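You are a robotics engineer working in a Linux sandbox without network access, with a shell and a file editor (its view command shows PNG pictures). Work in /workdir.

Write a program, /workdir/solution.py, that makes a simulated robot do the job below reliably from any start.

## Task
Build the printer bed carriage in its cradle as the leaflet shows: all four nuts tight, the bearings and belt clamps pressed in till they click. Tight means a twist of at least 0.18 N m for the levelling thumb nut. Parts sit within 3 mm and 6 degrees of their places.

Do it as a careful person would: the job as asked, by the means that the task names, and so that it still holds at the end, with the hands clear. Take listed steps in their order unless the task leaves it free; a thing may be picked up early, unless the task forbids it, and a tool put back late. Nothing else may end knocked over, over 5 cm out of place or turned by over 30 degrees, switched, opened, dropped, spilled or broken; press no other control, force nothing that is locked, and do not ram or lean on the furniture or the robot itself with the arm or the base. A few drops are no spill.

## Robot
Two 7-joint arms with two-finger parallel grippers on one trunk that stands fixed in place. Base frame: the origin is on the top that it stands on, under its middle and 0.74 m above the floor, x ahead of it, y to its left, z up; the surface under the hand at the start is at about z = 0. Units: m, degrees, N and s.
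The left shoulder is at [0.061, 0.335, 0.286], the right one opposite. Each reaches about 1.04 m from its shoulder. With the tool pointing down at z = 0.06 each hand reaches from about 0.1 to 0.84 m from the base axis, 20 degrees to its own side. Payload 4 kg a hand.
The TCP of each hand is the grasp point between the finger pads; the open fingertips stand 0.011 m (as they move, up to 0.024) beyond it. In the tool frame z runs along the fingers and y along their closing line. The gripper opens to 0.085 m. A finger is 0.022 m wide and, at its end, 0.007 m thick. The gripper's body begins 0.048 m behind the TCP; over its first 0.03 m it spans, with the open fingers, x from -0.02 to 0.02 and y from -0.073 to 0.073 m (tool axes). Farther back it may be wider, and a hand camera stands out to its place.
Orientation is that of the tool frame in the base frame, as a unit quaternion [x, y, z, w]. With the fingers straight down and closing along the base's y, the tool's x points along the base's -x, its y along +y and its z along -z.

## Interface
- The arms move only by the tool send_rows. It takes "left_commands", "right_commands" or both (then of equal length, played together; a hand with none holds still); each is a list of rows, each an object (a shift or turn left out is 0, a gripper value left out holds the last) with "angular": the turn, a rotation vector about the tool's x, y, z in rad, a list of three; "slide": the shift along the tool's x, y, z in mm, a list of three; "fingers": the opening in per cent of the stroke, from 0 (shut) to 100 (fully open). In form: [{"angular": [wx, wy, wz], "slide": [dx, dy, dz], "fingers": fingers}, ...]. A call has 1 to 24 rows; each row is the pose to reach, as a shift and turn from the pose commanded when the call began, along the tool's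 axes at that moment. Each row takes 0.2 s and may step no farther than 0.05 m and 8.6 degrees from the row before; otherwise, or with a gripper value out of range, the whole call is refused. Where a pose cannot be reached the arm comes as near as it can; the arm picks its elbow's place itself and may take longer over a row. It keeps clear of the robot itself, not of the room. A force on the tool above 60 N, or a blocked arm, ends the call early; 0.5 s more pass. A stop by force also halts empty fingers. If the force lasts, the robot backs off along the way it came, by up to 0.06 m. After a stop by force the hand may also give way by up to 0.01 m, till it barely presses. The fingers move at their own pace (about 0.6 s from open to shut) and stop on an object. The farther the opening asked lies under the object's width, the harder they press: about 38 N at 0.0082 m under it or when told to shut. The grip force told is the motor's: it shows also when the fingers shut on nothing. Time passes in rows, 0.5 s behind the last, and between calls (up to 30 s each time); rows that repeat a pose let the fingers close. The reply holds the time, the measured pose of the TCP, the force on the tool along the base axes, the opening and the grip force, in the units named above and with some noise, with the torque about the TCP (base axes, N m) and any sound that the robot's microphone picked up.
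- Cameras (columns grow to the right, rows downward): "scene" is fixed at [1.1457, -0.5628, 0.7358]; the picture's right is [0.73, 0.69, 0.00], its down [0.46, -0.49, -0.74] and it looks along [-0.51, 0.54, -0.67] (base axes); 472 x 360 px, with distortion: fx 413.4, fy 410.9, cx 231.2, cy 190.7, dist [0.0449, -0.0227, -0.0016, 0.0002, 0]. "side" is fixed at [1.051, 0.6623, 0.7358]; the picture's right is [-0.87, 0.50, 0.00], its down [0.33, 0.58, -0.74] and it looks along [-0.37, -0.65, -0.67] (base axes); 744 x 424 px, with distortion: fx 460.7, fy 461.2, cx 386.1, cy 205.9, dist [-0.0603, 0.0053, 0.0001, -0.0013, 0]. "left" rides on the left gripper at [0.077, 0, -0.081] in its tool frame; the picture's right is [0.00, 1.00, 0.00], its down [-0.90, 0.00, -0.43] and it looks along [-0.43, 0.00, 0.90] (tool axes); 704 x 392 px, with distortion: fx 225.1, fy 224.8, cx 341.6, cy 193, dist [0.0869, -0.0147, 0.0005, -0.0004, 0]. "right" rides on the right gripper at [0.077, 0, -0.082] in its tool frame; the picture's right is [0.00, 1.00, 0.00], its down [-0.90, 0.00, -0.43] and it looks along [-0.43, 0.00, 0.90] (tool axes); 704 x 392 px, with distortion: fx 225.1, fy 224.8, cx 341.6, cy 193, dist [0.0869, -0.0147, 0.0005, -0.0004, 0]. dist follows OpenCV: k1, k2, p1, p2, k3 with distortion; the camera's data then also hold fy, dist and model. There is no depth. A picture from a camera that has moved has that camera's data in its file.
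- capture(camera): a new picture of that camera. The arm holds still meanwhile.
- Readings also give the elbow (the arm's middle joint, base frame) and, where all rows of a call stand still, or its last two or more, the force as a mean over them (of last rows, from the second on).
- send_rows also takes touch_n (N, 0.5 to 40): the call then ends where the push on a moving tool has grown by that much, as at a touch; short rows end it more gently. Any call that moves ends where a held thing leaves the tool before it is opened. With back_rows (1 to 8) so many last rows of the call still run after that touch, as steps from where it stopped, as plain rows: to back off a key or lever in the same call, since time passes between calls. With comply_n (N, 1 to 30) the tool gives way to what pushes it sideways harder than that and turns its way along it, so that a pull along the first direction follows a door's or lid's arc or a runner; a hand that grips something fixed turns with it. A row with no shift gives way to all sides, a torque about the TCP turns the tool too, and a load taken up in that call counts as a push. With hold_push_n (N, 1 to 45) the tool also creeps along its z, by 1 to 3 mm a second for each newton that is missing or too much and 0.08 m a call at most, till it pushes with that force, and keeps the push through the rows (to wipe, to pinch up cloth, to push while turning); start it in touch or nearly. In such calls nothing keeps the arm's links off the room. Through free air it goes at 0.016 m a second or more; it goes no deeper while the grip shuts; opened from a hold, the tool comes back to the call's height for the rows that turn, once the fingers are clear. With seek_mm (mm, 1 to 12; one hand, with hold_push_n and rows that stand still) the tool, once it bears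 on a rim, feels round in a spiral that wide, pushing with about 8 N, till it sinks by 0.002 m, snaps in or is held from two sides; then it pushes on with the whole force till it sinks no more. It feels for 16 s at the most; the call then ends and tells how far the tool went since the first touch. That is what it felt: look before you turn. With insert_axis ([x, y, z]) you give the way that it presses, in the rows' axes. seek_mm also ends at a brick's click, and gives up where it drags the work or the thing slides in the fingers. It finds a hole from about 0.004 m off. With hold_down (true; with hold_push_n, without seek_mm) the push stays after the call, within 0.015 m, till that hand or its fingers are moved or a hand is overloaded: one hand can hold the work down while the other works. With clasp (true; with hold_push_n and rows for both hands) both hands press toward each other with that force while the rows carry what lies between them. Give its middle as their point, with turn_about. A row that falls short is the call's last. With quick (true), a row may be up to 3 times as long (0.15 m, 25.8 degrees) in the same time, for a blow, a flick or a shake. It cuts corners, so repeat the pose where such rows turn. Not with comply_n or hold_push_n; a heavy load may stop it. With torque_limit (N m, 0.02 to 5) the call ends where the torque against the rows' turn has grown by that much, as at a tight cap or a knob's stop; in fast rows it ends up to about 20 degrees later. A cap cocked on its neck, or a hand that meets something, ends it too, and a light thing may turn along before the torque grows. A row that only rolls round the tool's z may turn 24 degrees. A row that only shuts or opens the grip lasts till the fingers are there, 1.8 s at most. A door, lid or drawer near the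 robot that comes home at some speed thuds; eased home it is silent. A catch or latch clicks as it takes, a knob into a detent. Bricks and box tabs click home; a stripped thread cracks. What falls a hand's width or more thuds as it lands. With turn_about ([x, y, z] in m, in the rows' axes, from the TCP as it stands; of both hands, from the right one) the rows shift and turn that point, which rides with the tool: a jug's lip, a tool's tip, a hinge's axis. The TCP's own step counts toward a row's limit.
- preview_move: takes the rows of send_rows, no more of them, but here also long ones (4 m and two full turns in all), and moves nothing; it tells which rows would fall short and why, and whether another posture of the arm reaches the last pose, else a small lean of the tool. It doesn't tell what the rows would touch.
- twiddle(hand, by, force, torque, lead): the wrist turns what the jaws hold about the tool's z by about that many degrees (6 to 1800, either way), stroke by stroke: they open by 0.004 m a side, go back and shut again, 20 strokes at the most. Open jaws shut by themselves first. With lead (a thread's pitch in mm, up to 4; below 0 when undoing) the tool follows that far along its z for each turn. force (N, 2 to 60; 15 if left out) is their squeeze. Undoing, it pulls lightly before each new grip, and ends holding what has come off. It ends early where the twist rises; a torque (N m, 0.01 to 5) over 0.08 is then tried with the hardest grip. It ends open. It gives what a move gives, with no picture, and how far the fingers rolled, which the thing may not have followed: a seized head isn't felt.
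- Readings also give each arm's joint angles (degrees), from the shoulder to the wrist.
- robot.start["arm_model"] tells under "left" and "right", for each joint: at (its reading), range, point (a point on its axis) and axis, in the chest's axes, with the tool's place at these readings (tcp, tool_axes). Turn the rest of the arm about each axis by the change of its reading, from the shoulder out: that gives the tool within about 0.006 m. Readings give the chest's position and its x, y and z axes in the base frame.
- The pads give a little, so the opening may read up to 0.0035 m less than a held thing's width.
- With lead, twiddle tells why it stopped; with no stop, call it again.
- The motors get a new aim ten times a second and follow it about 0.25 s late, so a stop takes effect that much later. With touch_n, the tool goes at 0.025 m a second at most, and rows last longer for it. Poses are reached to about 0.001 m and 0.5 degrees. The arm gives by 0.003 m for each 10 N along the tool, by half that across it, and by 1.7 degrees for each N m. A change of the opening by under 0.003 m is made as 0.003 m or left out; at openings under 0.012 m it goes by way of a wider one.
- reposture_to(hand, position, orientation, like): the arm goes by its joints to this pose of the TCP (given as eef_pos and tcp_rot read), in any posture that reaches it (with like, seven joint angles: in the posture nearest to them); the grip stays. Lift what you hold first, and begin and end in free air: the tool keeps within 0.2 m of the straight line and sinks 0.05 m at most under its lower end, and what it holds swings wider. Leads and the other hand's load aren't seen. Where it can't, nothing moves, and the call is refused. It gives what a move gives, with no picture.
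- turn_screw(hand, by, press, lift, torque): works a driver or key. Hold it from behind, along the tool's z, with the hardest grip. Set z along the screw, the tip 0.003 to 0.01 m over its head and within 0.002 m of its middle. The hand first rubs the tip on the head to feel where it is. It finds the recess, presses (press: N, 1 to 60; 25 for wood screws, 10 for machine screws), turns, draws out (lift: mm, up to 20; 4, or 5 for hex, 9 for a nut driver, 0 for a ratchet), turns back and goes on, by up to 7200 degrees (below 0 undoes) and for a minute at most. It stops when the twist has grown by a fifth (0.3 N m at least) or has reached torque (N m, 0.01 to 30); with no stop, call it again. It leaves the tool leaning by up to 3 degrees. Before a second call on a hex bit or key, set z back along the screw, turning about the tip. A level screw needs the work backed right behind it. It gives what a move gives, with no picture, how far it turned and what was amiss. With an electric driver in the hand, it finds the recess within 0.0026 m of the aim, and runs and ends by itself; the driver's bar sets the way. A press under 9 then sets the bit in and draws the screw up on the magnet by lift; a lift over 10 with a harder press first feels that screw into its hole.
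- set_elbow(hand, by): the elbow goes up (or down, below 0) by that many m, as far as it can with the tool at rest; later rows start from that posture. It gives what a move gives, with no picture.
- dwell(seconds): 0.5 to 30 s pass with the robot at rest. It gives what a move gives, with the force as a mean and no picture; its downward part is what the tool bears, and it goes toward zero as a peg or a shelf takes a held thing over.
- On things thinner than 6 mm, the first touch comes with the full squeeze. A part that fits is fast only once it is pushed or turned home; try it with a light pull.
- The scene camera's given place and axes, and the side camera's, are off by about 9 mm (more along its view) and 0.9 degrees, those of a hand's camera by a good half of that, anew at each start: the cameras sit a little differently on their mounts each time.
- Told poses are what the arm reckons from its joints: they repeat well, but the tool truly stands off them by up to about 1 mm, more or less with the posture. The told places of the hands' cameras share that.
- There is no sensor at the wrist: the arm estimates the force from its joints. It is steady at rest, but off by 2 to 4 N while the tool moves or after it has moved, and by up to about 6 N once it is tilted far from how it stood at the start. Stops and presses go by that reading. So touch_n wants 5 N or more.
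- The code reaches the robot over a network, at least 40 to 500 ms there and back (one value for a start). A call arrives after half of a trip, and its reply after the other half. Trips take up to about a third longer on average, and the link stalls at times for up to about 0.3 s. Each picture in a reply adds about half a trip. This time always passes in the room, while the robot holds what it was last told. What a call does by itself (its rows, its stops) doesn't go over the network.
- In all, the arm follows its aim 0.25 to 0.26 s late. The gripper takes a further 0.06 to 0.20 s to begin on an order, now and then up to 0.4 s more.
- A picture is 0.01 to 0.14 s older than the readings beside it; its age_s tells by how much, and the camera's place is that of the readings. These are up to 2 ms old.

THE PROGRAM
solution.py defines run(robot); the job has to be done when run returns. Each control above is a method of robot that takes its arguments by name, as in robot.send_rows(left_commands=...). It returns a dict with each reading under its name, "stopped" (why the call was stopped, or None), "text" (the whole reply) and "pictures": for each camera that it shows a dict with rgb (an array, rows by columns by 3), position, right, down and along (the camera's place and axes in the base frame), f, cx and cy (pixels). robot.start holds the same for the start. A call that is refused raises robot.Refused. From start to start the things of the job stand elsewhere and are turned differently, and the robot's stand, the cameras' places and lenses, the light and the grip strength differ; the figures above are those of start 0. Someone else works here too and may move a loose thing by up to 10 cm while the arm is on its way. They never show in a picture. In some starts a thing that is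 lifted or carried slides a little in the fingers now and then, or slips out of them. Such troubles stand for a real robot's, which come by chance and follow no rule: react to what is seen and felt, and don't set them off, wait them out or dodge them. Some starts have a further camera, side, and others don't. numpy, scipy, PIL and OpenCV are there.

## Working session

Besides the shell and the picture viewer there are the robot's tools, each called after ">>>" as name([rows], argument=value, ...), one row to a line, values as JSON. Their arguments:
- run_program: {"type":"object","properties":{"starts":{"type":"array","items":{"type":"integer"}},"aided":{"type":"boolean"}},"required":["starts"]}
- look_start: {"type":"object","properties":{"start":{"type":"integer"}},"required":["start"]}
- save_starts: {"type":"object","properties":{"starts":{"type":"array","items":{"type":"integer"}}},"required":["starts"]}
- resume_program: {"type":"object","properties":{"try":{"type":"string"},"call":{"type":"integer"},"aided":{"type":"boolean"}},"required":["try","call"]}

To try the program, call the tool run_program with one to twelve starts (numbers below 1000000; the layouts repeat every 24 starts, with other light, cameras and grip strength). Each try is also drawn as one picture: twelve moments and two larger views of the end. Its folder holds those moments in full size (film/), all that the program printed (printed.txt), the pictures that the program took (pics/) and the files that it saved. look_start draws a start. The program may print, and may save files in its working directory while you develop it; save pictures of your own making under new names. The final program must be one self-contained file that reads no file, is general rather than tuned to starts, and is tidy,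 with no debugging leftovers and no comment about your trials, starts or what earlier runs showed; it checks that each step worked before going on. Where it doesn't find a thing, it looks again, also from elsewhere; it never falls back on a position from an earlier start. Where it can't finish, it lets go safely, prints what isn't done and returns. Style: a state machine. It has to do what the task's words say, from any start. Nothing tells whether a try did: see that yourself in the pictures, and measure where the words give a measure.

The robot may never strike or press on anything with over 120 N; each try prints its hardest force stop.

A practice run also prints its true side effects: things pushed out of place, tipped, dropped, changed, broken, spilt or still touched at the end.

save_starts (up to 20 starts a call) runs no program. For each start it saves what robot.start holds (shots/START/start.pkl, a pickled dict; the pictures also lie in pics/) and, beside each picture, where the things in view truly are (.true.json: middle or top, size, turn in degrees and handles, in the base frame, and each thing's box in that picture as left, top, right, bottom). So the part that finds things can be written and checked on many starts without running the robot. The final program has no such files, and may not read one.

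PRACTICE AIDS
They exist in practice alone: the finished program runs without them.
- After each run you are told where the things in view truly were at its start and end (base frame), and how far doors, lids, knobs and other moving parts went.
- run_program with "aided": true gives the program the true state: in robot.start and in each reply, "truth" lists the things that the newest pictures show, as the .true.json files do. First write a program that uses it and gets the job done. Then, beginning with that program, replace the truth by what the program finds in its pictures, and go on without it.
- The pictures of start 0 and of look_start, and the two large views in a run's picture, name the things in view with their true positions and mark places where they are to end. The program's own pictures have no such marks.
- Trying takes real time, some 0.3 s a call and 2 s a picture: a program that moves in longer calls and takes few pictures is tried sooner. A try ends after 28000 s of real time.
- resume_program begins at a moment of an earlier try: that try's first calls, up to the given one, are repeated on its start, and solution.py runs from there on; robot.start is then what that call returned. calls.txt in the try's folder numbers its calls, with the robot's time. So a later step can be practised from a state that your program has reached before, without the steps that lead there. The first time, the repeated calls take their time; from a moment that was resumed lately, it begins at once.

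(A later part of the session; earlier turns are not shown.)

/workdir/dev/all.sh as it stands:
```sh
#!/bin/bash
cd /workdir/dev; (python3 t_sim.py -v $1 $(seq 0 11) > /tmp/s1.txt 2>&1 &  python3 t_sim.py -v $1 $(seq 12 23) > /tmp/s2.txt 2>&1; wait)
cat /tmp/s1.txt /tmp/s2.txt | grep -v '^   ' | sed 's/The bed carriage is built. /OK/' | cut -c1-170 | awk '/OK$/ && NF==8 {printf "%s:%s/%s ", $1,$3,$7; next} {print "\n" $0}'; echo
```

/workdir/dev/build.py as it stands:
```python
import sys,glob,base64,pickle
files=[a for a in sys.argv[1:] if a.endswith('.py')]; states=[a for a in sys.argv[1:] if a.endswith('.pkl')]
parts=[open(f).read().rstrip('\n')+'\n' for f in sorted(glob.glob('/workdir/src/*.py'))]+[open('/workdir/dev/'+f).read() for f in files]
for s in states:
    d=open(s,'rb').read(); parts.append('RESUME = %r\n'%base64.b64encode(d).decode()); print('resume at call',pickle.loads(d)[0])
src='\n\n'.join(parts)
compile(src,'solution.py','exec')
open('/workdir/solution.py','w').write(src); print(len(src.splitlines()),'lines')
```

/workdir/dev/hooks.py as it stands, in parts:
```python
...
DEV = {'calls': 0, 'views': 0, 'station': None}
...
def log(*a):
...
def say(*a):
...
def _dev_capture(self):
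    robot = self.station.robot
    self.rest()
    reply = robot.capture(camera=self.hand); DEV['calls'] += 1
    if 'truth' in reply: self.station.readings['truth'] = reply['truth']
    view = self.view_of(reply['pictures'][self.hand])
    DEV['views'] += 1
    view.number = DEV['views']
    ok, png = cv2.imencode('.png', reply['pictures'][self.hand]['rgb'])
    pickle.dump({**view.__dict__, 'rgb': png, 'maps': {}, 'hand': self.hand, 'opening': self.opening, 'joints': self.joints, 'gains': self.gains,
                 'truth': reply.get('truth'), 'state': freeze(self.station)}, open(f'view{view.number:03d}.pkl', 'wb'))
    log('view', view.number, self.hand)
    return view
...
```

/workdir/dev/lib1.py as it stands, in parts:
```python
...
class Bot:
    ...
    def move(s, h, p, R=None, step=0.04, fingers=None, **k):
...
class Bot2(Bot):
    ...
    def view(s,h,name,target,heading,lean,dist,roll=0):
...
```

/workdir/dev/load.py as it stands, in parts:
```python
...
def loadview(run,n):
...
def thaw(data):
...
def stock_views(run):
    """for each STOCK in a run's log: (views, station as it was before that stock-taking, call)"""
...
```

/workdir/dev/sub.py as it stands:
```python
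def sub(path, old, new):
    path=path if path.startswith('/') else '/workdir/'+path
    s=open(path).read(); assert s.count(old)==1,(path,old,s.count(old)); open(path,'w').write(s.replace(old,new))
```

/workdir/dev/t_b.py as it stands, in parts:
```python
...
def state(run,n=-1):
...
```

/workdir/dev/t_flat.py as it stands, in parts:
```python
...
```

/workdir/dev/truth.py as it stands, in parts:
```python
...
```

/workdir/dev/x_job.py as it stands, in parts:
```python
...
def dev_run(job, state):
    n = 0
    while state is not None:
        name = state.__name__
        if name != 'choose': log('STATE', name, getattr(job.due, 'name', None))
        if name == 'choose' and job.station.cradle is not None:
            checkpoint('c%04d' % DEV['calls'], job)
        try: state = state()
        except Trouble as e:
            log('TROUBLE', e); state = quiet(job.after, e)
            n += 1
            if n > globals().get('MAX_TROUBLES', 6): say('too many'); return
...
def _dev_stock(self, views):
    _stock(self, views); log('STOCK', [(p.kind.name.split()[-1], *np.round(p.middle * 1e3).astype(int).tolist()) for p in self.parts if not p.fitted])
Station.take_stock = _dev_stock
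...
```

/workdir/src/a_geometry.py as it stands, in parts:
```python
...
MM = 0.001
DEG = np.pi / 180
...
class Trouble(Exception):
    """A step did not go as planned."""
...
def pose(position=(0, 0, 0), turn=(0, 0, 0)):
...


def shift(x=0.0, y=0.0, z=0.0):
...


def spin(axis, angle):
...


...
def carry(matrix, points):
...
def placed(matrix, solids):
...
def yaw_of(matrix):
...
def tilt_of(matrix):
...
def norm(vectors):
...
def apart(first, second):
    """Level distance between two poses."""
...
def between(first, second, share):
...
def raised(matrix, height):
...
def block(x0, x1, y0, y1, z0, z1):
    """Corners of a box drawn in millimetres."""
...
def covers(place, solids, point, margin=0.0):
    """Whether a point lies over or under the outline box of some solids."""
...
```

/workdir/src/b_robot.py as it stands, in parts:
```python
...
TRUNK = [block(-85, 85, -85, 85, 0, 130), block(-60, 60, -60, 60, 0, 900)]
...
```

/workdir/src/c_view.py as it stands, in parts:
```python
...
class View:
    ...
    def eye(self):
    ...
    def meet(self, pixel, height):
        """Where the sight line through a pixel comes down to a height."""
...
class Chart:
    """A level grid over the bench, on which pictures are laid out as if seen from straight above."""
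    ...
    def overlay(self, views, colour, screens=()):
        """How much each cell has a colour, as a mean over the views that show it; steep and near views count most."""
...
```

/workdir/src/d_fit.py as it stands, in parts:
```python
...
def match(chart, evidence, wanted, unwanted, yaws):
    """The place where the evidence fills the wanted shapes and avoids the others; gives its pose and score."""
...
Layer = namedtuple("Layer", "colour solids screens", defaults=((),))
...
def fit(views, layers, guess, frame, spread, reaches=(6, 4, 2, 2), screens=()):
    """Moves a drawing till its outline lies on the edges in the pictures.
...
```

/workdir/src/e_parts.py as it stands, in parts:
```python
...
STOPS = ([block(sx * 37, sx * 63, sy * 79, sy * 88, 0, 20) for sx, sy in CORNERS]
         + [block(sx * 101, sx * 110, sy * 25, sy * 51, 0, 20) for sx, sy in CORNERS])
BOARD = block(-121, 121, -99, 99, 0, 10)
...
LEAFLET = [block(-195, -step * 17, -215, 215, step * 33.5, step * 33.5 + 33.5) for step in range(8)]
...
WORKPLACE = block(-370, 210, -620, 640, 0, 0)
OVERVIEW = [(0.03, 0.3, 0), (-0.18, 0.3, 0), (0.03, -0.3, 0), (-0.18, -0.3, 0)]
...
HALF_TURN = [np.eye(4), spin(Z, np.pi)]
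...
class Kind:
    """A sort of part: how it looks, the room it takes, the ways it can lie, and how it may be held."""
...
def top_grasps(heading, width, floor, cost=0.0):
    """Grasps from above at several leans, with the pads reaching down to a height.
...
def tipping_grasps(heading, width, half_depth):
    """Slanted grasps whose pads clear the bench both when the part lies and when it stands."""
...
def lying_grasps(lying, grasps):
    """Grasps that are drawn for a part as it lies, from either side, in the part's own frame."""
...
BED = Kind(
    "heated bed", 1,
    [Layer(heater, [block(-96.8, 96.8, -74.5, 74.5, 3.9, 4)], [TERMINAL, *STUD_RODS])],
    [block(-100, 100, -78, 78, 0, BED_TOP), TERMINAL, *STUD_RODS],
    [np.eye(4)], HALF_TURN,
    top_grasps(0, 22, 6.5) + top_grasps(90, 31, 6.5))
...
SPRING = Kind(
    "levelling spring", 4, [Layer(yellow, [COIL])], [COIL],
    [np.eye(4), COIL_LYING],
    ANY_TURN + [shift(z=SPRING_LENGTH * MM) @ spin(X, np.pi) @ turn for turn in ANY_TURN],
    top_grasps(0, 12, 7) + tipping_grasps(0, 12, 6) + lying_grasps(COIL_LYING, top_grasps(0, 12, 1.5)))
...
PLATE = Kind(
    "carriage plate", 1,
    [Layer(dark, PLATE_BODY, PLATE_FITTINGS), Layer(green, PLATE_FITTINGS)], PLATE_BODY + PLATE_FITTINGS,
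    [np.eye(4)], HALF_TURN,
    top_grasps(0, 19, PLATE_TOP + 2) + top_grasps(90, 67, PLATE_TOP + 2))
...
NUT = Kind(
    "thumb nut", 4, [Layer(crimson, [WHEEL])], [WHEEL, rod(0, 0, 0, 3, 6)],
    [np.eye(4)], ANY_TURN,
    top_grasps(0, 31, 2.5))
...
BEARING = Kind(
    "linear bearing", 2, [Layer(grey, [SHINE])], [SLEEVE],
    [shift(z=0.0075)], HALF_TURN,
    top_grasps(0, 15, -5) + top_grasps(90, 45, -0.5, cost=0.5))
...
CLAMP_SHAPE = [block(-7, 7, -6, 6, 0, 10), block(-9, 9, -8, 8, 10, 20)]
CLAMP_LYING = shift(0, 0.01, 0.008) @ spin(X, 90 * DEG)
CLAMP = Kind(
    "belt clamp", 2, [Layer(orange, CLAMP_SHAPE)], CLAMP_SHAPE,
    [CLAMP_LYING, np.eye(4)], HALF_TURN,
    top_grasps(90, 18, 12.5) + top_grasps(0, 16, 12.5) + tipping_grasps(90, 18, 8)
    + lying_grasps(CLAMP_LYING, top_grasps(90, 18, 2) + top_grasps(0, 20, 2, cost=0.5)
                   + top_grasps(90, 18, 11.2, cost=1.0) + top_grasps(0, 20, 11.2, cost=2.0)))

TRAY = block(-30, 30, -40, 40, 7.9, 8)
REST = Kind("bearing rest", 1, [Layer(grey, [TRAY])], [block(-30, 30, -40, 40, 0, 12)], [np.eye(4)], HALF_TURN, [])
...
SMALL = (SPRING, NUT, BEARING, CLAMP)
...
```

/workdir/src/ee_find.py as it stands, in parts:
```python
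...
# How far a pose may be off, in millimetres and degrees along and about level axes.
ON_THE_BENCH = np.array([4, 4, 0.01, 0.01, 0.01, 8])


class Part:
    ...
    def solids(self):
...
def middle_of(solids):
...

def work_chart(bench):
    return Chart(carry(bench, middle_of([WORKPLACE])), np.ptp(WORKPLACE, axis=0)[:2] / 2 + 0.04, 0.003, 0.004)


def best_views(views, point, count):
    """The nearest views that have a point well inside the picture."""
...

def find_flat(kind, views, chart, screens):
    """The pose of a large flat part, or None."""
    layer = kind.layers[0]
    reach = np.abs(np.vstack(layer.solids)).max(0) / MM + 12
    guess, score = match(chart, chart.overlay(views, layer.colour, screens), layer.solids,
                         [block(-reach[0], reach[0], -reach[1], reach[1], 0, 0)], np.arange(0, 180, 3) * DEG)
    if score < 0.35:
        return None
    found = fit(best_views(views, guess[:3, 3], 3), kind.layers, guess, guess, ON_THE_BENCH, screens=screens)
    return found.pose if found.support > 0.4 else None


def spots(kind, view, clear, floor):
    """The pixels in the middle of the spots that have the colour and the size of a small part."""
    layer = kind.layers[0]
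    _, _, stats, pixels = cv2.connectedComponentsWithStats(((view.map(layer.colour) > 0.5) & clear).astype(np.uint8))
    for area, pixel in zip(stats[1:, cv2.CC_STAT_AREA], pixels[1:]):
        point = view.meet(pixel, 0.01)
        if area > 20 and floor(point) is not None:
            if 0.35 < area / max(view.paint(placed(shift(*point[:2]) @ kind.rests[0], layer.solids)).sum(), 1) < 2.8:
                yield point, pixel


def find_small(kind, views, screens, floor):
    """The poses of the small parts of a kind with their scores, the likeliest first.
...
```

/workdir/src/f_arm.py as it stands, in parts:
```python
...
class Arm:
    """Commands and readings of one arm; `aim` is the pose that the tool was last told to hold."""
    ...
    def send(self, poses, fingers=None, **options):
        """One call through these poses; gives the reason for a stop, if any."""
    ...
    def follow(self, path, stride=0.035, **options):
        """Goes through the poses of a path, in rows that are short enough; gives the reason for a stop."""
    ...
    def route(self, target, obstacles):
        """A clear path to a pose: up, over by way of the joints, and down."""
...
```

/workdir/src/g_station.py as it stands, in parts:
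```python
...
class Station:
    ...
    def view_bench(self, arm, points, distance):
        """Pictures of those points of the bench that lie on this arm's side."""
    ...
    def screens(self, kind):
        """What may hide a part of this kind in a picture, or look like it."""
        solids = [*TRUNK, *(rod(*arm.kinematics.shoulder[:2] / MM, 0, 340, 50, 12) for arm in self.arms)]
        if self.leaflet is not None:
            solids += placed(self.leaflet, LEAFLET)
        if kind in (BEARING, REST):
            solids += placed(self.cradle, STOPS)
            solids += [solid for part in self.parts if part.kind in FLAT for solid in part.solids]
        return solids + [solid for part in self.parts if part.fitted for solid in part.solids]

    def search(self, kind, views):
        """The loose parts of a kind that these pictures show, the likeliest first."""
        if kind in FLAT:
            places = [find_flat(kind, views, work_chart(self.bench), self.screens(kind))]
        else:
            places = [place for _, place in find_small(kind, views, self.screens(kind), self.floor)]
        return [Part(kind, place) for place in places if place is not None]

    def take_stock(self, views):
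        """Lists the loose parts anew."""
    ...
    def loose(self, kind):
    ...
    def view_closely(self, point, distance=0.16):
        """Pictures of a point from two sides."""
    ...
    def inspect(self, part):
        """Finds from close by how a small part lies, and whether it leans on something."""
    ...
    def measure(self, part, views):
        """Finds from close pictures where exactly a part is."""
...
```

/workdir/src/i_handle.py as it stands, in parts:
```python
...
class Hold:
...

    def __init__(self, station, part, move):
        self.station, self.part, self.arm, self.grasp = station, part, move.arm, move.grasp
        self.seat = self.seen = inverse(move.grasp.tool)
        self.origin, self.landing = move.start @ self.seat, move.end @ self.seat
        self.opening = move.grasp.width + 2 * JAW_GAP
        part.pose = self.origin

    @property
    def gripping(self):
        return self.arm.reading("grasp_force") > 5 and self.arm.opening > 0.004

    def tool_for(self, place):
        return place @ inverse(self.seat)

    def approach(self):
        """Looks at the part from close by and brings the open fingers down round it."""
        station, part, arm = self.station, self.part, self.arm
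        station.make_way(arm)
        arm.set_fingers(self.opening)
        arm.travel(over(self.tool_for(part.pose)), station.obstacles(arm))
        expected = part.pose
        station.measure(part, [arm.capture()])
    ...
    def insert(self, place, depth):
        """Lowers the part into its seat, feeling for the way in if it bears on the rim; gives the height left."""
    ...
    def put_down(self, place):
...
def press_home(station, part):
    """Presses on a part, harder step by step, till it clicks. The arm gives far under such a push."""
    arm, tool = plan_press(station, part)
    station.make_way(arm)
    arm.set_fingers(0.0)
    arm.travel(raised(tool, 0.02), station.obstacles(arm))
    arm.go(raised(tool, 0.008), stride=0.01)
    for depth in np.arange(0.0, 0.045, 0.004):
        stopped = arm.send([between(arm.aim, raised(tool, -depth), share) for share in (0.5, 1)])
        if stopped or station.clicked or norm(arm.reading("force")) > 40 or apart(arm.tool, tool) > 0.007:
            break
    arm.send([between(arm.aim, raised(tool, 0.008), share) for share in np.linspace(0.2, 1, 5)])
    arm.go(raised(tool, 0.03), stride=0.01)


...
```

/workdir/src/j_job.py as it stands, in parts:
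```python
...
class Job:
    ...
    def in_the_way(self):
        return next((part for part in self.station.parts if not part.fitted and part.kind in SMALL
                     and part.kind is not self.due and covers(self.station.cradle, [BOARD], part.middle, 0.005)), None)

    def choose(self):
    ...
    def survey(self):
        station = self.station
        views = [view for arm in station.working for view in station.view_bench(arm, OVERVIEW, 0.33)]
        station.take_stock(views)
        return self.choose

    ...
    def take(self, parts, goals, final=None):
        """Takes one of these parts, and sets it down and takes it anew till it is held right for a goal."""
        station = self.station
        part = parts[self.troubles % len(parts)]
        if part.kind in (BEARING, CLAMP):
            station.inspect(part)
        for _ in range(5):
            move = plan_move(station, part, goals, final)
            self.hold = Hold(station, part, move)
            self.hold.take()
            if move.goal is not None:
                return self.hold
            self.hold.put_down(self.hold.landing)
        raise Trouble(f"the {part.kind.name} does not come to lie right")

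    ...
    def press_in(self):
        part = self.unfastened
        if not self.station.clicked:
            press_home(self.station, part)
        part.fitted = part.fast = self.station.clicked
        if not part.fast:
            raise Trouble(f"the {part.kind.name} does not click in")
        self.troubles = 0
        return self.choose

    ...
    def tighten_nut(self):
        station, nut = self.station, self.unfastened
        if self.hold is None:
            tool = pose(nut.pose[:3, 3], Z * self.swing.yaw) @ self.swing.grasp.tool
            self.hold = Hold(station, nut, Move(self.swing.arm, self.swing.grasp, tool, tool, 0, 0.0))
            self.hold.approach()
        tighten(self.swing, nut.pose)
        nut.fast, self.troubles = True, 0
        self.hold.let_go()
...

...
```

```bash
cd /workdir/dev; cat > t_false.py <<'E'
from load import *
import collections
R=collections.defaultdict(list)
def go(vs,st,tag):
    st.parts=[p for p in st.parts if p.fitted]
    if not st.parts: return
    for kind in (SPRING,NUT,CLAMP,BEARING):
        base=[s for s in st.screens(REST)[:3+8+1]]
        base=[*TRUNK,*placed(st.leaflet,LEAFLET)]
        if kind is BEARING: base+=placed(st.cradle,STOPS)+[s for p in st.parts if p.kind is PLATE for s in p.solids]+[s for p in st.parts if p.kind is BED for s in p.solids[1:]]
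        scr=base+[s for p in st.parts if p.kind in SMALL for s in p.solids]
        for sc,pl in find_small(kind,vs,scr,st.floor):
            on=covers(st.cradle,[BOARD],pl[:3,3])
            t=[t for v in vs for t in (v.truth or []) if kind.name in t['name'] and norm(np.array(t['centre'])[:2]-carry(pl,middle_of(kind.bulk))[:2])<0.012]
            if on: R[kind.name,'on',bool(t)].append((round(sc,2),tag))
            else: R[kind.name,'off',bool(t)].append((round(sc,2),tag))
for run in sys.argv[1:]:
    for vs,st,c in stock_views(run): go(vs,st,f'{run[4:]}:{c}')
    L=open(f'/workdir/runs/{run}/log.txt').read().split('\n'); cur=[]
    for l in L:
        if ' STATE ' in l: cur=[]
        m=re.search(r'\] view (\d+) ',l)
        if m: cur.append(int(m.group(1)))
        if ' measure ' in l and len(cur)==2 and ('bearing' in l or 'clamp' in l):
            vs=[loadview(run,n) for n in cur]; go(vs,thaw(vs[-1].state),f'{run[4:]}:v{cur[0]}'); cur=[0]*5
for k in sorted(R):
    s=sorted(R[k],reverse=True); print(k,len(s),s[:5] if not k[2] else ('min',s[-4:]))
E
time python3 t_false.py $(cd ../runs; ls -d 020_start[1-4] 023_start1[0-8])
```

```text
('belt clamp', 'off', False) 3 [(0.73, 'start15:1254'), (0.59, 'start18:v84'), (0.48, 'start10:v74')]
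('belt clamp', 'off', True) 114 ('min', [(0.73, 'start2:v73'), (0.72, 'start13:v87'), (0.7, 'start16:v58'), (0.68, 'start13:v79')])
('belt clamp', 'on', False) 37 [(0.92, 'start2:v68'), (0.85, 'start4:v87'), (0.83, 'start4:v93'), (0.82, 'start4:v99'), (0.82, 'start4:v76')]
('levelling spring', 'off', True) 8 ('min', [(0.83, 'start14:215'), (0.81, 'start3:154'), (0.8, 'start13:149'), (0.79, 'start13:149')])
('levelling spring', 'on', True) 12 ('min', [(0.51, 'start3:480'), (0.51, 'start3:154'), (0.5, 'start3:374'), (0.49, 'start3:427')])
('linear bearing', 'off', False) 16 [(0.6, 'start14:215'), (0.56, 'start16:v58'), (0.54, 'start17:v68'), (0.54, 'start13:v69'), (0.52, 'start4:v93')]
('linear bearing', 'off', True) 101 ('min', [(0.73, 'start1:960'), (0.72, 'start3:480'), (0.72, 'start2:682'), (0.72, 'start2:651')])
('linear bearing', 'on', False) 6 [(0.74, 'start12:v71'), (0.63, 'start12:v66'), (0.59, 'start1:v69'), (0.54, 'start12:v66'), (0.49, 'start14:215')]
('thumb nut', 'off', True) 64 ('min', [(0.81, 'start3:154'), (0.81, 'start1:291'), (0.81, 'start1:291'), (0.77, 'start1:291')])
('thumb nut', 'on', False) 1 [(0.45, 'start13:v79')]
real	1m41.442s
user	1m41.207s
sys	0m0.883s
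```

```bash
cd /workdir/dev; python3 - <<'E'
import re,glob,collections
R=collections.defaultdict(list)
for f in glob.glob('/workdir/runs/02[03]*/log.txt'):
    L=open(f).read().split('\n'); plan=None
    for i,l in enumerate(L):
        if ' PLAN ' in l: plan=re.search(r'PLAN (.*?) (left|right) (w\d+) lean (\S+) (\S+).*goal (\S+)',l).groups()
        if ' sight ' in l and plan and 'w' in L[i-2] and re.search(r'send_rows \w+ 1 ',L[i-2]):
            R[plan[0],plan[2],plan[5]!='None'].append(float(re.search(r' w([\d.]+) ',L[i-2]).group(1)))
for k in sorted(R): print(k,len(R[k]),min(R[k]),max(R[k]))
E
python3 - <<'E'
import sys; sys.path.insert(0,'/workdir/dev')
from sub import sub
sub('src/ee_find.py','''ON_THE_BENCH = np.array([4, 4, 0.01, 0.01, 0.01, 8])
''','''ON_THE_BENCH = np.array([4, 4, 0.01, 0.01, 0.01, 8])
ASKEW = np.array([6, 6, 8, 5, 5, 8])
''')
sub('src/ee_find.py','''def work_chart(bench):
    return Chart(carry(bench, middle_of([WORKPLACE])), np.ptp(WORKPLACE, axis=0)[:2] / 2 + 0.04, 0.003, 0.004)


''','')
s=open('/workdir/src/ee_find.py').read()
a=s.index('def find_flat'); b=s.index('def spots')
s=s[:a]+'''def find_flat(kind, views, bench, screens):
    """The pose of a large flat part, or None. It lies on the bench, unless it fits clearly better higher up."""
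    layer = kind.layers[0]
    reach = np.abs(np.vstack(layer.solids)).max(0) / MM + 12
    best, least = None, 0.4
    for height, spread in ((0, ON_THE_BENCH), (0.006, ASKEW), (0.02, ASKEW), (0.034, ASKEW)):
        chart = Chart(carry(bench, middle_of([WORKPLACE])), np.ptp(WORKPLACE, axis=0)[:2] / 2 + 0.04, 0.003,
                      height + 0.004)
        guess, score = match(chart, chart.overlay(views, layer.colour, screens), layer.solids,
                             [block(-reach[0], reach[0], -reach[1], reach[1], 0, 0)], np.arange(0, 180, 3) * DEG)
        if score > 0.35:
            guess = raised(guess, height)
            found = fit(best_views(views, guess[:3, 3], 3), kind.layers, guess, guess, spread, (8, 6, 4, 2, 2), screens)
            if found.support > least and (height == 0 or np.abs(carry(found.pose, layer.solids[0])[:, 2]).max() > 0.009):
                best, least = found.pose, found.support + (0.08 if height == 0 else 0)
    return best


'''+s[b:]
open('/workdir/src/ee_find.py','w').write(s)
sub('src/g_station.py','find_flat(kind, views, work_chart(self.bench), self.screens(kind))','find_flat(kind, views, self.bench, self.screens(kind))')
sub('src/g_station.py','''        return solids + [solid for part in self.parts if part.fitted for solid in part.solids]
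''','''        return solids + [solid for part in self.parts if part.fitted and (part.kind in SMALL or kind is CLAMP)
                         for solid in part.solids]
''')
sub('src/j_job.py','''        return next((part for part in self.station.parts if not part.fitted and part.kind in SMALL
                     and part.kind is not self.due and covers(self.station.cradle, [BOARD], part.middle, 0.005)), None)
''','''        return next((part for part in self.station.parts if not part.fitted and part.kind in SMALL
                     and covers(self.station.cradle, [BOARD], part.middle, 0.005)), None)
''')
sub('src/j_job.py','''station.view_bench(arm, OVERVIEW, 0.33)]
        station.take_stock(views)
''','''station.view_bench(arm, [*OVERVIEW, (0, 0, 0)], 0.33)]
        station.take_stock(views)
''')
sub('src/j_job.py','''            if move.goal is not None:
                return self.hold
            self.hold.put_down(self.hold.landing)
''','''            if move.goal is None:
                self.hold.put_down(self.hold.landing)
            elif self.hold.crosswise:
                self.hold.put_down(self.hold.origin)
                part.pose = part.pose @ spin(Z, 90 * DEG)
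            else:
                return self.hold
''')
sub('src/j_job.py','for _ in range(5):','for _ in range(7):')
sub('src/i_handle.py','''    def tool_for(self, place):''','''    @property
    def crosswise(self):
        """Whether a standing clamp is a quarter turn from how it was thought to be; its head is nearly square."""
        return (self.part.kind is CLAMP and tilt_of(self.origin) < 0.1
                and (self.arm.opening > 0.017) != (self.grasp.width > 0.017))

    def tool_for(self, place):''')
sub('src/j_job.py','''        part.fitted = part.fast = self.station.clicked
        if not part.fast:
''','''        part.fast = self.station.clicked
        if not part.fast:
            part.fitted = self.troubles < 2
''')
sub('src/j_job.py','''        if self.hold is None:
            tool = pose(nut.pose''','''        if self.hold is None:
            nut.fitted = False
            station.measure(nut, station.view_closely(nut.middle))
            nut.fitted = True
            tool = pose(nut.pose''')
sub('src/i_handle.py','''        stopped = arm.send([between(arm.aim, raised(tool, -depth), share) for share in (0.5, 1)])
''','''        against_sliding = (arm.aim - tool)[:2, 3] - 0.5 * (arm.tool - tool)[:2, 3]
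        stopped = arm.send([between(arm.aim, shift(*against_sliding, -depth) @ tool, share) for share in (0.5, 1)])
''')
sub('src/e_parts.py','''CLAMP = Kind(
    "belt clamp", 2, [Layer(orange, CLAMP_SHAPE)], CLAMP_SHAPE,
    [CLAMP_LYING, np.eye(4)], HALF_TURN,
    top_grasps(90, 18, 12.5) + top_grasps(0, 16, 12.5) + tipping_grasps(90, 18, 8)
    + lying_grasps(CLAMP_LYING, top_grasps(90, 18, 2) + top_grasps(0, 20, 2, cost=0.5)
                   + top_grasps(90, 18, 11.2, cost=1.0) + top_grasps(0, 20, 11.2, cost=2.0)))
''','''CLAMP_UPENDED = shift(z=0.02) @ spin(X, np.pi)
CLAMP = Kind(
    "belt clamp", 2, [Layer(orange, CLAMP_SHAPE)], CLAMP_SHAPE,
    [CLAMP_LYING, np.eye(4), CLAMP_UPENDED], HALF_TURN,
    top_grasps(90, 18, 12.5) + top_grasps(0, 16, 12.5) + tipping_grasps(90, 18, 8)
    + lying_grasps(CLAMP_LYING, top_grasps(90, 18, 2) + top_grasps(0, 20, 2, cost=0.5)
                   + top_grasps(90, 18, 11.2, cost=1.0) + top_grasps(0, 20, 11.2, cost=2.0))
    + lying_grasps(CLAMP_UPENDED, top_grasps(90, 18, 2)[::2] + tipping_grasps(90, 18, 8)[::3]))
''')
E
cat t_insp.py; python3 t_flat.py $(cd ../runs; ls -d 020_* 023_*)
```

```text
('belt clamp', 'w16', True) 9 15.9 16.1
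('belt clamp', 'w18', False) 33 17.8 18.4
('belt clamp', 'w18', True) 17 17.8 18.5
('belt clamp', 'w20', False) 3 20.3 20.4
('carriage plate', 'w19', True) 2 18.9 19.2
('carriage plate', 'w67', True) 15 67.1 67.3
('heated bed', 'w22', False) 1 22.1 22.1
('heated bed', 'w22', True) 2 22.0 22.0
('heated bed', 'w31', True) 15 31.8 32.1
('levelling spring', 'w12', False) 1 11.7 11.7
('levelling spring', 'w12', True) 77 11.5 12.1
('linear bearing', 'w15', True) 31 14.7 15.3
('linear bearing', 'w45', True) 5 45.0 45.3
('thumb nut', 'w31', False) 16 30.4 30.9
('thumb nut', 'w31', True) 61 29.9 30.9
from load import *
import re
def tr(v,name,near):
    t=min([t for t in v.truth if name in t['name']],key=lambda t:norm(np.array(t['centre'])[:2]-near[:2])); return np.array(t['centre']),t['yaw']
for run in sorted(glob.glob('/workdir/runs/020_*')):
    run=run.split('/')[-1]; L=open(f'/workdir/runs/{run}/log.txt').read().split('\n'); seen=[]; done=0
    for l in L:
        m=re.search(r'view (\d+) ',l)
        if m: seen.append(int(m.group(1)))
        if 'measure linear' in l or 'measure failed the linear' in l:
            if len(seen)>=2 and done<4:
                done+=1
                vs=[loadview(run,n) for n in seen[-2:]]; st=thaw(vs[-1].state)
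                mid=np.mean([v.meet(v.centre-[0,22],0.01) for v in vs],0)
                part=min(st.loose(BEARING),key=lambda p:norm(p.middle-mid))
                st.view_closely=lambda p: vs
                c,y=tr(vs[-1],'linear',part.middle)
                try: st.inspect(part); o='err %s yaw %.1f tilt %.0f'%(((part.middle-c)*1e3).round(1),(yaw_of(part.pose)/DEG-y+90)%180-90,tilt_of(part.pose)/DEG)
                except Trouble as e: o=str(e)
                print(run,seen[-2:],'z%.0f'%(c[2]*1e3),o,end=' ')
                try:
                    v=loadview(run,seen[-1]+1); f=st.measure(part,[v]); print('| next sup %.2f err %s yaw %.1f'%(f.support,((part.middle-c)*1e3).round(1),(yaw_of(part.pose)/DEG-y+90)%180-90))
                except Trouble as e: print('| next',e)
        if 'measure' in l or 'STOCK' in l or 'sight' in l: seen=[]
020_start1 57 bed 0.86 0.97 0.85 0.72 z-0.0 t0.0 | plate 0.88 0.89 0.89 z-0.0 t0.0 | rest 0.91 0.99 0.99 0.97 z0.0 t0.0 1.5s
020_start2 56 bed 0.83 0.78 0.78 0.44 z-0.0 t0.0 | plate 0.86 0.85 0.43 0.30 z0.0 t0.0 | rest 0.85 0.93 0.40 0.43 z0.0 t0.0 1.4s
020_start3 56 bed 0.82 0.87 0.87 0.87 z0.0 t0.0 | plate 0.83 0.81 0.73 z0.0 t0.0 | rest 0.97 0.93 0.39 0.43 z-0.0 t0.0 1.4s
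020_start4 56 bed 0.65 0.76 0.76 0.33 z0.0 t0.0 | plate 0.83 0.84 0.84 z0.0 t0.0 | rest 0.97 0.90 0.75 0.84 z-0.0 t0.0 1.4s
020_start5 55 bed 0.90 0.91 0.91 0.89 z-0.0 t0.0 | plate 0.85 0.85 0.85 0.85 z0.0 t0.0 | rest 0.99 0.99 0.98 0.32 z0.0 t0.0 1.4s
020_start6 55 bed 0.78 0.92 0.92 0.93 z-0.0 t0.0 | plate 0.80 0.81 0.81 0.80 z0.0 t0.0 | rest 1.00 0.98 0.39 0.58 z0.0 t0.0 1.3s
020_start7 36 bed 0.87 0.93 0.93 0.93 z-0.0 t0.0 | plate 0.85 0.84 0.85 0.73 z0.0 t0.0 | rest 0.97 0.97 0.98 0.98 z-0.0 t0.0 1.3s
020_start8 56 bed 0.84 0.90 0.89 0.90 z-0.0 t0.0 | plate 0.67 0.69 0.69 0.68 z-0.0 t0.0 | rest 0.95 0.98 0.58 0.52 z-0.0 t0.0 1.5s
023_start10 58 bed 0.84 0.87 0.86 0.40 z-0.0 t0.0 | plate 0.74 0.76 0.75 0.63 z-0.0 t0.0 | rest 0.96 0.97 0.98 0.65 z0.0 t0.0 1.4s
023_start11 54 bed 0.78 0.84 0.83 0.71 z-0.0 t0.0 | plate 0.76 0.77 0.76 0.76 z0.0 t0.0 | rest 0.90 0.91 0.92 0.96 z-0.0 t0.0 1.5s
023_start12 54 bed 0.89 0.88 0.88 0.86 z-0.0 t0.0 | plate 0.78 0.80 0.79 0.71 z0.0 t0.0 | rest 1.00 1.00 0.42 0.44 z0.0 t0.0 1.2s
023_start13 58 bed 0.66 0.72 0.63 0.23 z-0.0 t0.0 | plate 0.83 0.83 0.83 z-0.0 t0.0 | rest 0.89 0.82 0.44 0.78 z-0.0 t0.0 1.3s
023_start14 93 bed 0.87 0.88 0.90 0.25 z-0.0 t0.0 | plate 0.79 0.80 0.58 0.39 z-0.0 t0.0 | rest 0.99 0.97 0.97 0.99 z-0.0 t0.0 1.4s
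023_start15 92 bed 0.84 0.90 0.96 0.95 z-0.0 t0.0 | plate 0.81 0.82 0.81 z-0.0 t0.0 | rest 0.98 0.98 0.42 0.43 z-0.0 t0.0 1.3s
023_start16 58 bed 0.80 0.83 0.83 0.62 z-0.0 t0.0 | plate 0.82 0.81 0.67 0.26 z-0.0 t0.0 | rest 0.88 0.90 0.82 0.73 z0.0 t0.0 1.4s
023_start17 59 bed 0.59 0.74 0.59 0.59 z-0.0 t0.0 | plate 0.86 0.85 0.85 0.85 z0.0 t0.0 | rest 0.99 1.00 0.94 0.45 z-0.0 t0.0 1.4s
023_start18 91 bed 0.79 0.67 0.72 0.69 z-0.0 t0.0 | plate 0.79 0.83 0.84 0.35 z0.0 t0.0 | rest 0.83 0.99 1.00 1.00 z-0.6 t2.9 1.4s
023_start9 57 bed 0.60 0.81 0.81 0.59 z-0.0 t0.0 | plate 0.79 0.81 0.80 0.81 z0.0 t0.0 | rest 0.89 0.85 0.98 0.78 z-0.2 t3.4 1.4s
```

```bash
cd /workdir/dev; python3 - <<'E'
from sub import sub
sub('src/ee_find.py','''            if found.support > least and (height == 0 or np.abs(carry(found.pose, layer.solids[0])[:, 2]).max() > 0.009):
''','''            rise = max((carry(found.pose, solid) - solid)[:, 2].max() for solid in layer.solids)
            if found.support > least and (height == 0 or rise > 0.005):
''')
E
cat > t_cl.py <<'E'
from load import *
import collections
bad=0;n=0; marg=[]
for run in sys.argv[1:]:
    L=open(f'/workdir/runs/{run}/log.txt').read().split('\n'); cur=[]
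    for l in L:
        if ' STATE ' in l: cur=[]
        m=re.search(r'\] view (\d+) ',l)
        if m: cur.append(int(m.group(1)))
        if ' measure belt' in l and len(cur)==2:
            vs=[loadview(run,k) for k in cur]; st=thaw(vs[-1].state); cur=[0]*5
            mid=np.mean([v.meet(v.centre-[0,22],0.01) for v in vs],0)
            part=min(st.loose(CLAMP),key=lambda p:norm(p.middle-mid)); st.view_closely=lambda p: vs
            t=min([t for t in vs[-1].truth if 'belt' in t['name']],key=lambda t:norm(np.array(t['centre'])[:2]-mid[:2]))
            try: st.inspect(part)
            except Trouble as e: print(run,e); continue
            n+=1; ok=abs(tilt_of(part.pose)/DEG-t['tilt'])<20 and (t['tilt']<45 or abs((yaw_of(part.pose)/DEG-t['yaw']+90)%180-90)<10)
            if not ok: bad+=1; print(run,vs[0].number,'tilt %.0f yaw %.0f'%(tilt_of(part.pose)/DEG,yaw_of(part.pose)/DEG),t['tilt'],t['yaw'])
print(n,bad)
E
time python3 t_cl.py $(cd ../runs; ls -d 020_* 023_*); ./all.sh
```

```text
30 0
0:21/12 1:22/11 2:21/11 3:23/13 4:22/12 5:22/12 6:22/12 7:26/10 8:21/12 9:23/14 10:22/12 11:22/13 12:23/12 13:22/11 14:22/12 15:23/12 16:23/13 17:21/12 18:21/11 19:22/11 20:22/12 21:23/12 22:21/12 23:22/14 
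real	0m13.459s
user	0m13.536s
sys	0m0.121s
```

```bash
cd /workdir/dev; cat > x_drop.py <<'E'
import os
MAX_TROUBLES = 14
RNG = np.random.default_rng(zlib.crc32(os.getcwd().encode()) + int(time.time()))
DROPS = {}
_travel = Arm.travel
def _drop_travel(self, target, obstacles):
    hold = DEV['job'].hold
    if hold and hold.arm is self and len(self.load) and hold.part.kind in DROPS and apart(self.tool, target) > 0.1 and DEV['state'] != 'recover':
        DROPS[hold.part.kind] -= 1
        if DROPS[hold.part.kind] == 0:
            path = self.route(target, obstacles)
            k = max(1, int(RNG.uniform(0.35, 1) * (len(path) - 3)))
            self.follow(path[:k]); self.follow(path[k:k + 3], fingers=self.opening + 0.012)
            log('INJECTED DROP', hold.part.kind.name, self.tool[:3, 3] * 1e3)
            raise Trouble('injected drop')
    _travel(self, target, obstacles)
Arm.travel = _drop_travel
E
cat > x_dropA.py <<'E'
DROPS.update({BED: 1, SPRING: int(RNG.integers(1, 5)), PLATE: 1}); STOP_AT = NUT
E
cat > x_dropB.py <<'E'
DROPS.update({NUT: int(RNG.integers(1, 5)), BEARING: int(RNG.integers(1, 3)), CLAMP: int(RNG.integers(1, 5))})
E
python3 - <<'E'
from sub import sub
sub('dev/hooks.py',"""        name = state.__name__
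""","""        name = DEV['state'] = state.__name__; DEV['job'] = job
        if job.calibrated and job.due is globals().get('STOP_AT', 0): say('stop here'); return
""")
sub('dev/hooks.py',"""[(p.kind.name.split()[-1], *np.round(p.middle * 1e3).astype(int).tolist()) for p in self.parts if not p.fitted])""",
"""' '.join('%s(%d,%d,%d/%d)' % (p.kind.name.split()[-1][:3], *np.round(p.middle * 1e3), tilt_of(p.pose) / DEG) for p in self.parts if not p.fitted))
    seen = {}
    for v in views:
        for t in getattr(v, 'truth', None) or []: seen[t['name'].split()[-1][:3], *np.round(np.array(t['centre']) * 1e3).astype(int).tolist(), t['tilt']] = 1
    log('TRUE ', ' '.join('%s(%d,%d,%d/%d)' % k for k in sorted(seen)))""")
sub('dev/hooks.py',"    view.number = DEV['views']\n","    view.number = DEV['views']; view.truth = reply.get('truth')\n")
E
cd ..; python3 dev/build.py hooks.py x_job.py x_drop.py x_dropA.py
```

```text
1965 lines
Traceback (most recent call last):
  File "<stdin>", line 2, in <module>
  File "/workdir/dev/sub.py", line 3, in sub
    s=open(path).read(); assert s.count(old)==1,(path,old,s.count(old)); open(path,'w').write(s.replace(old,new))
                                ^^^^^^^^^^^^^^^
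AssertionError: ('/workdir/dev/hooks.py', '        name = state.__name__\n', 0)
```

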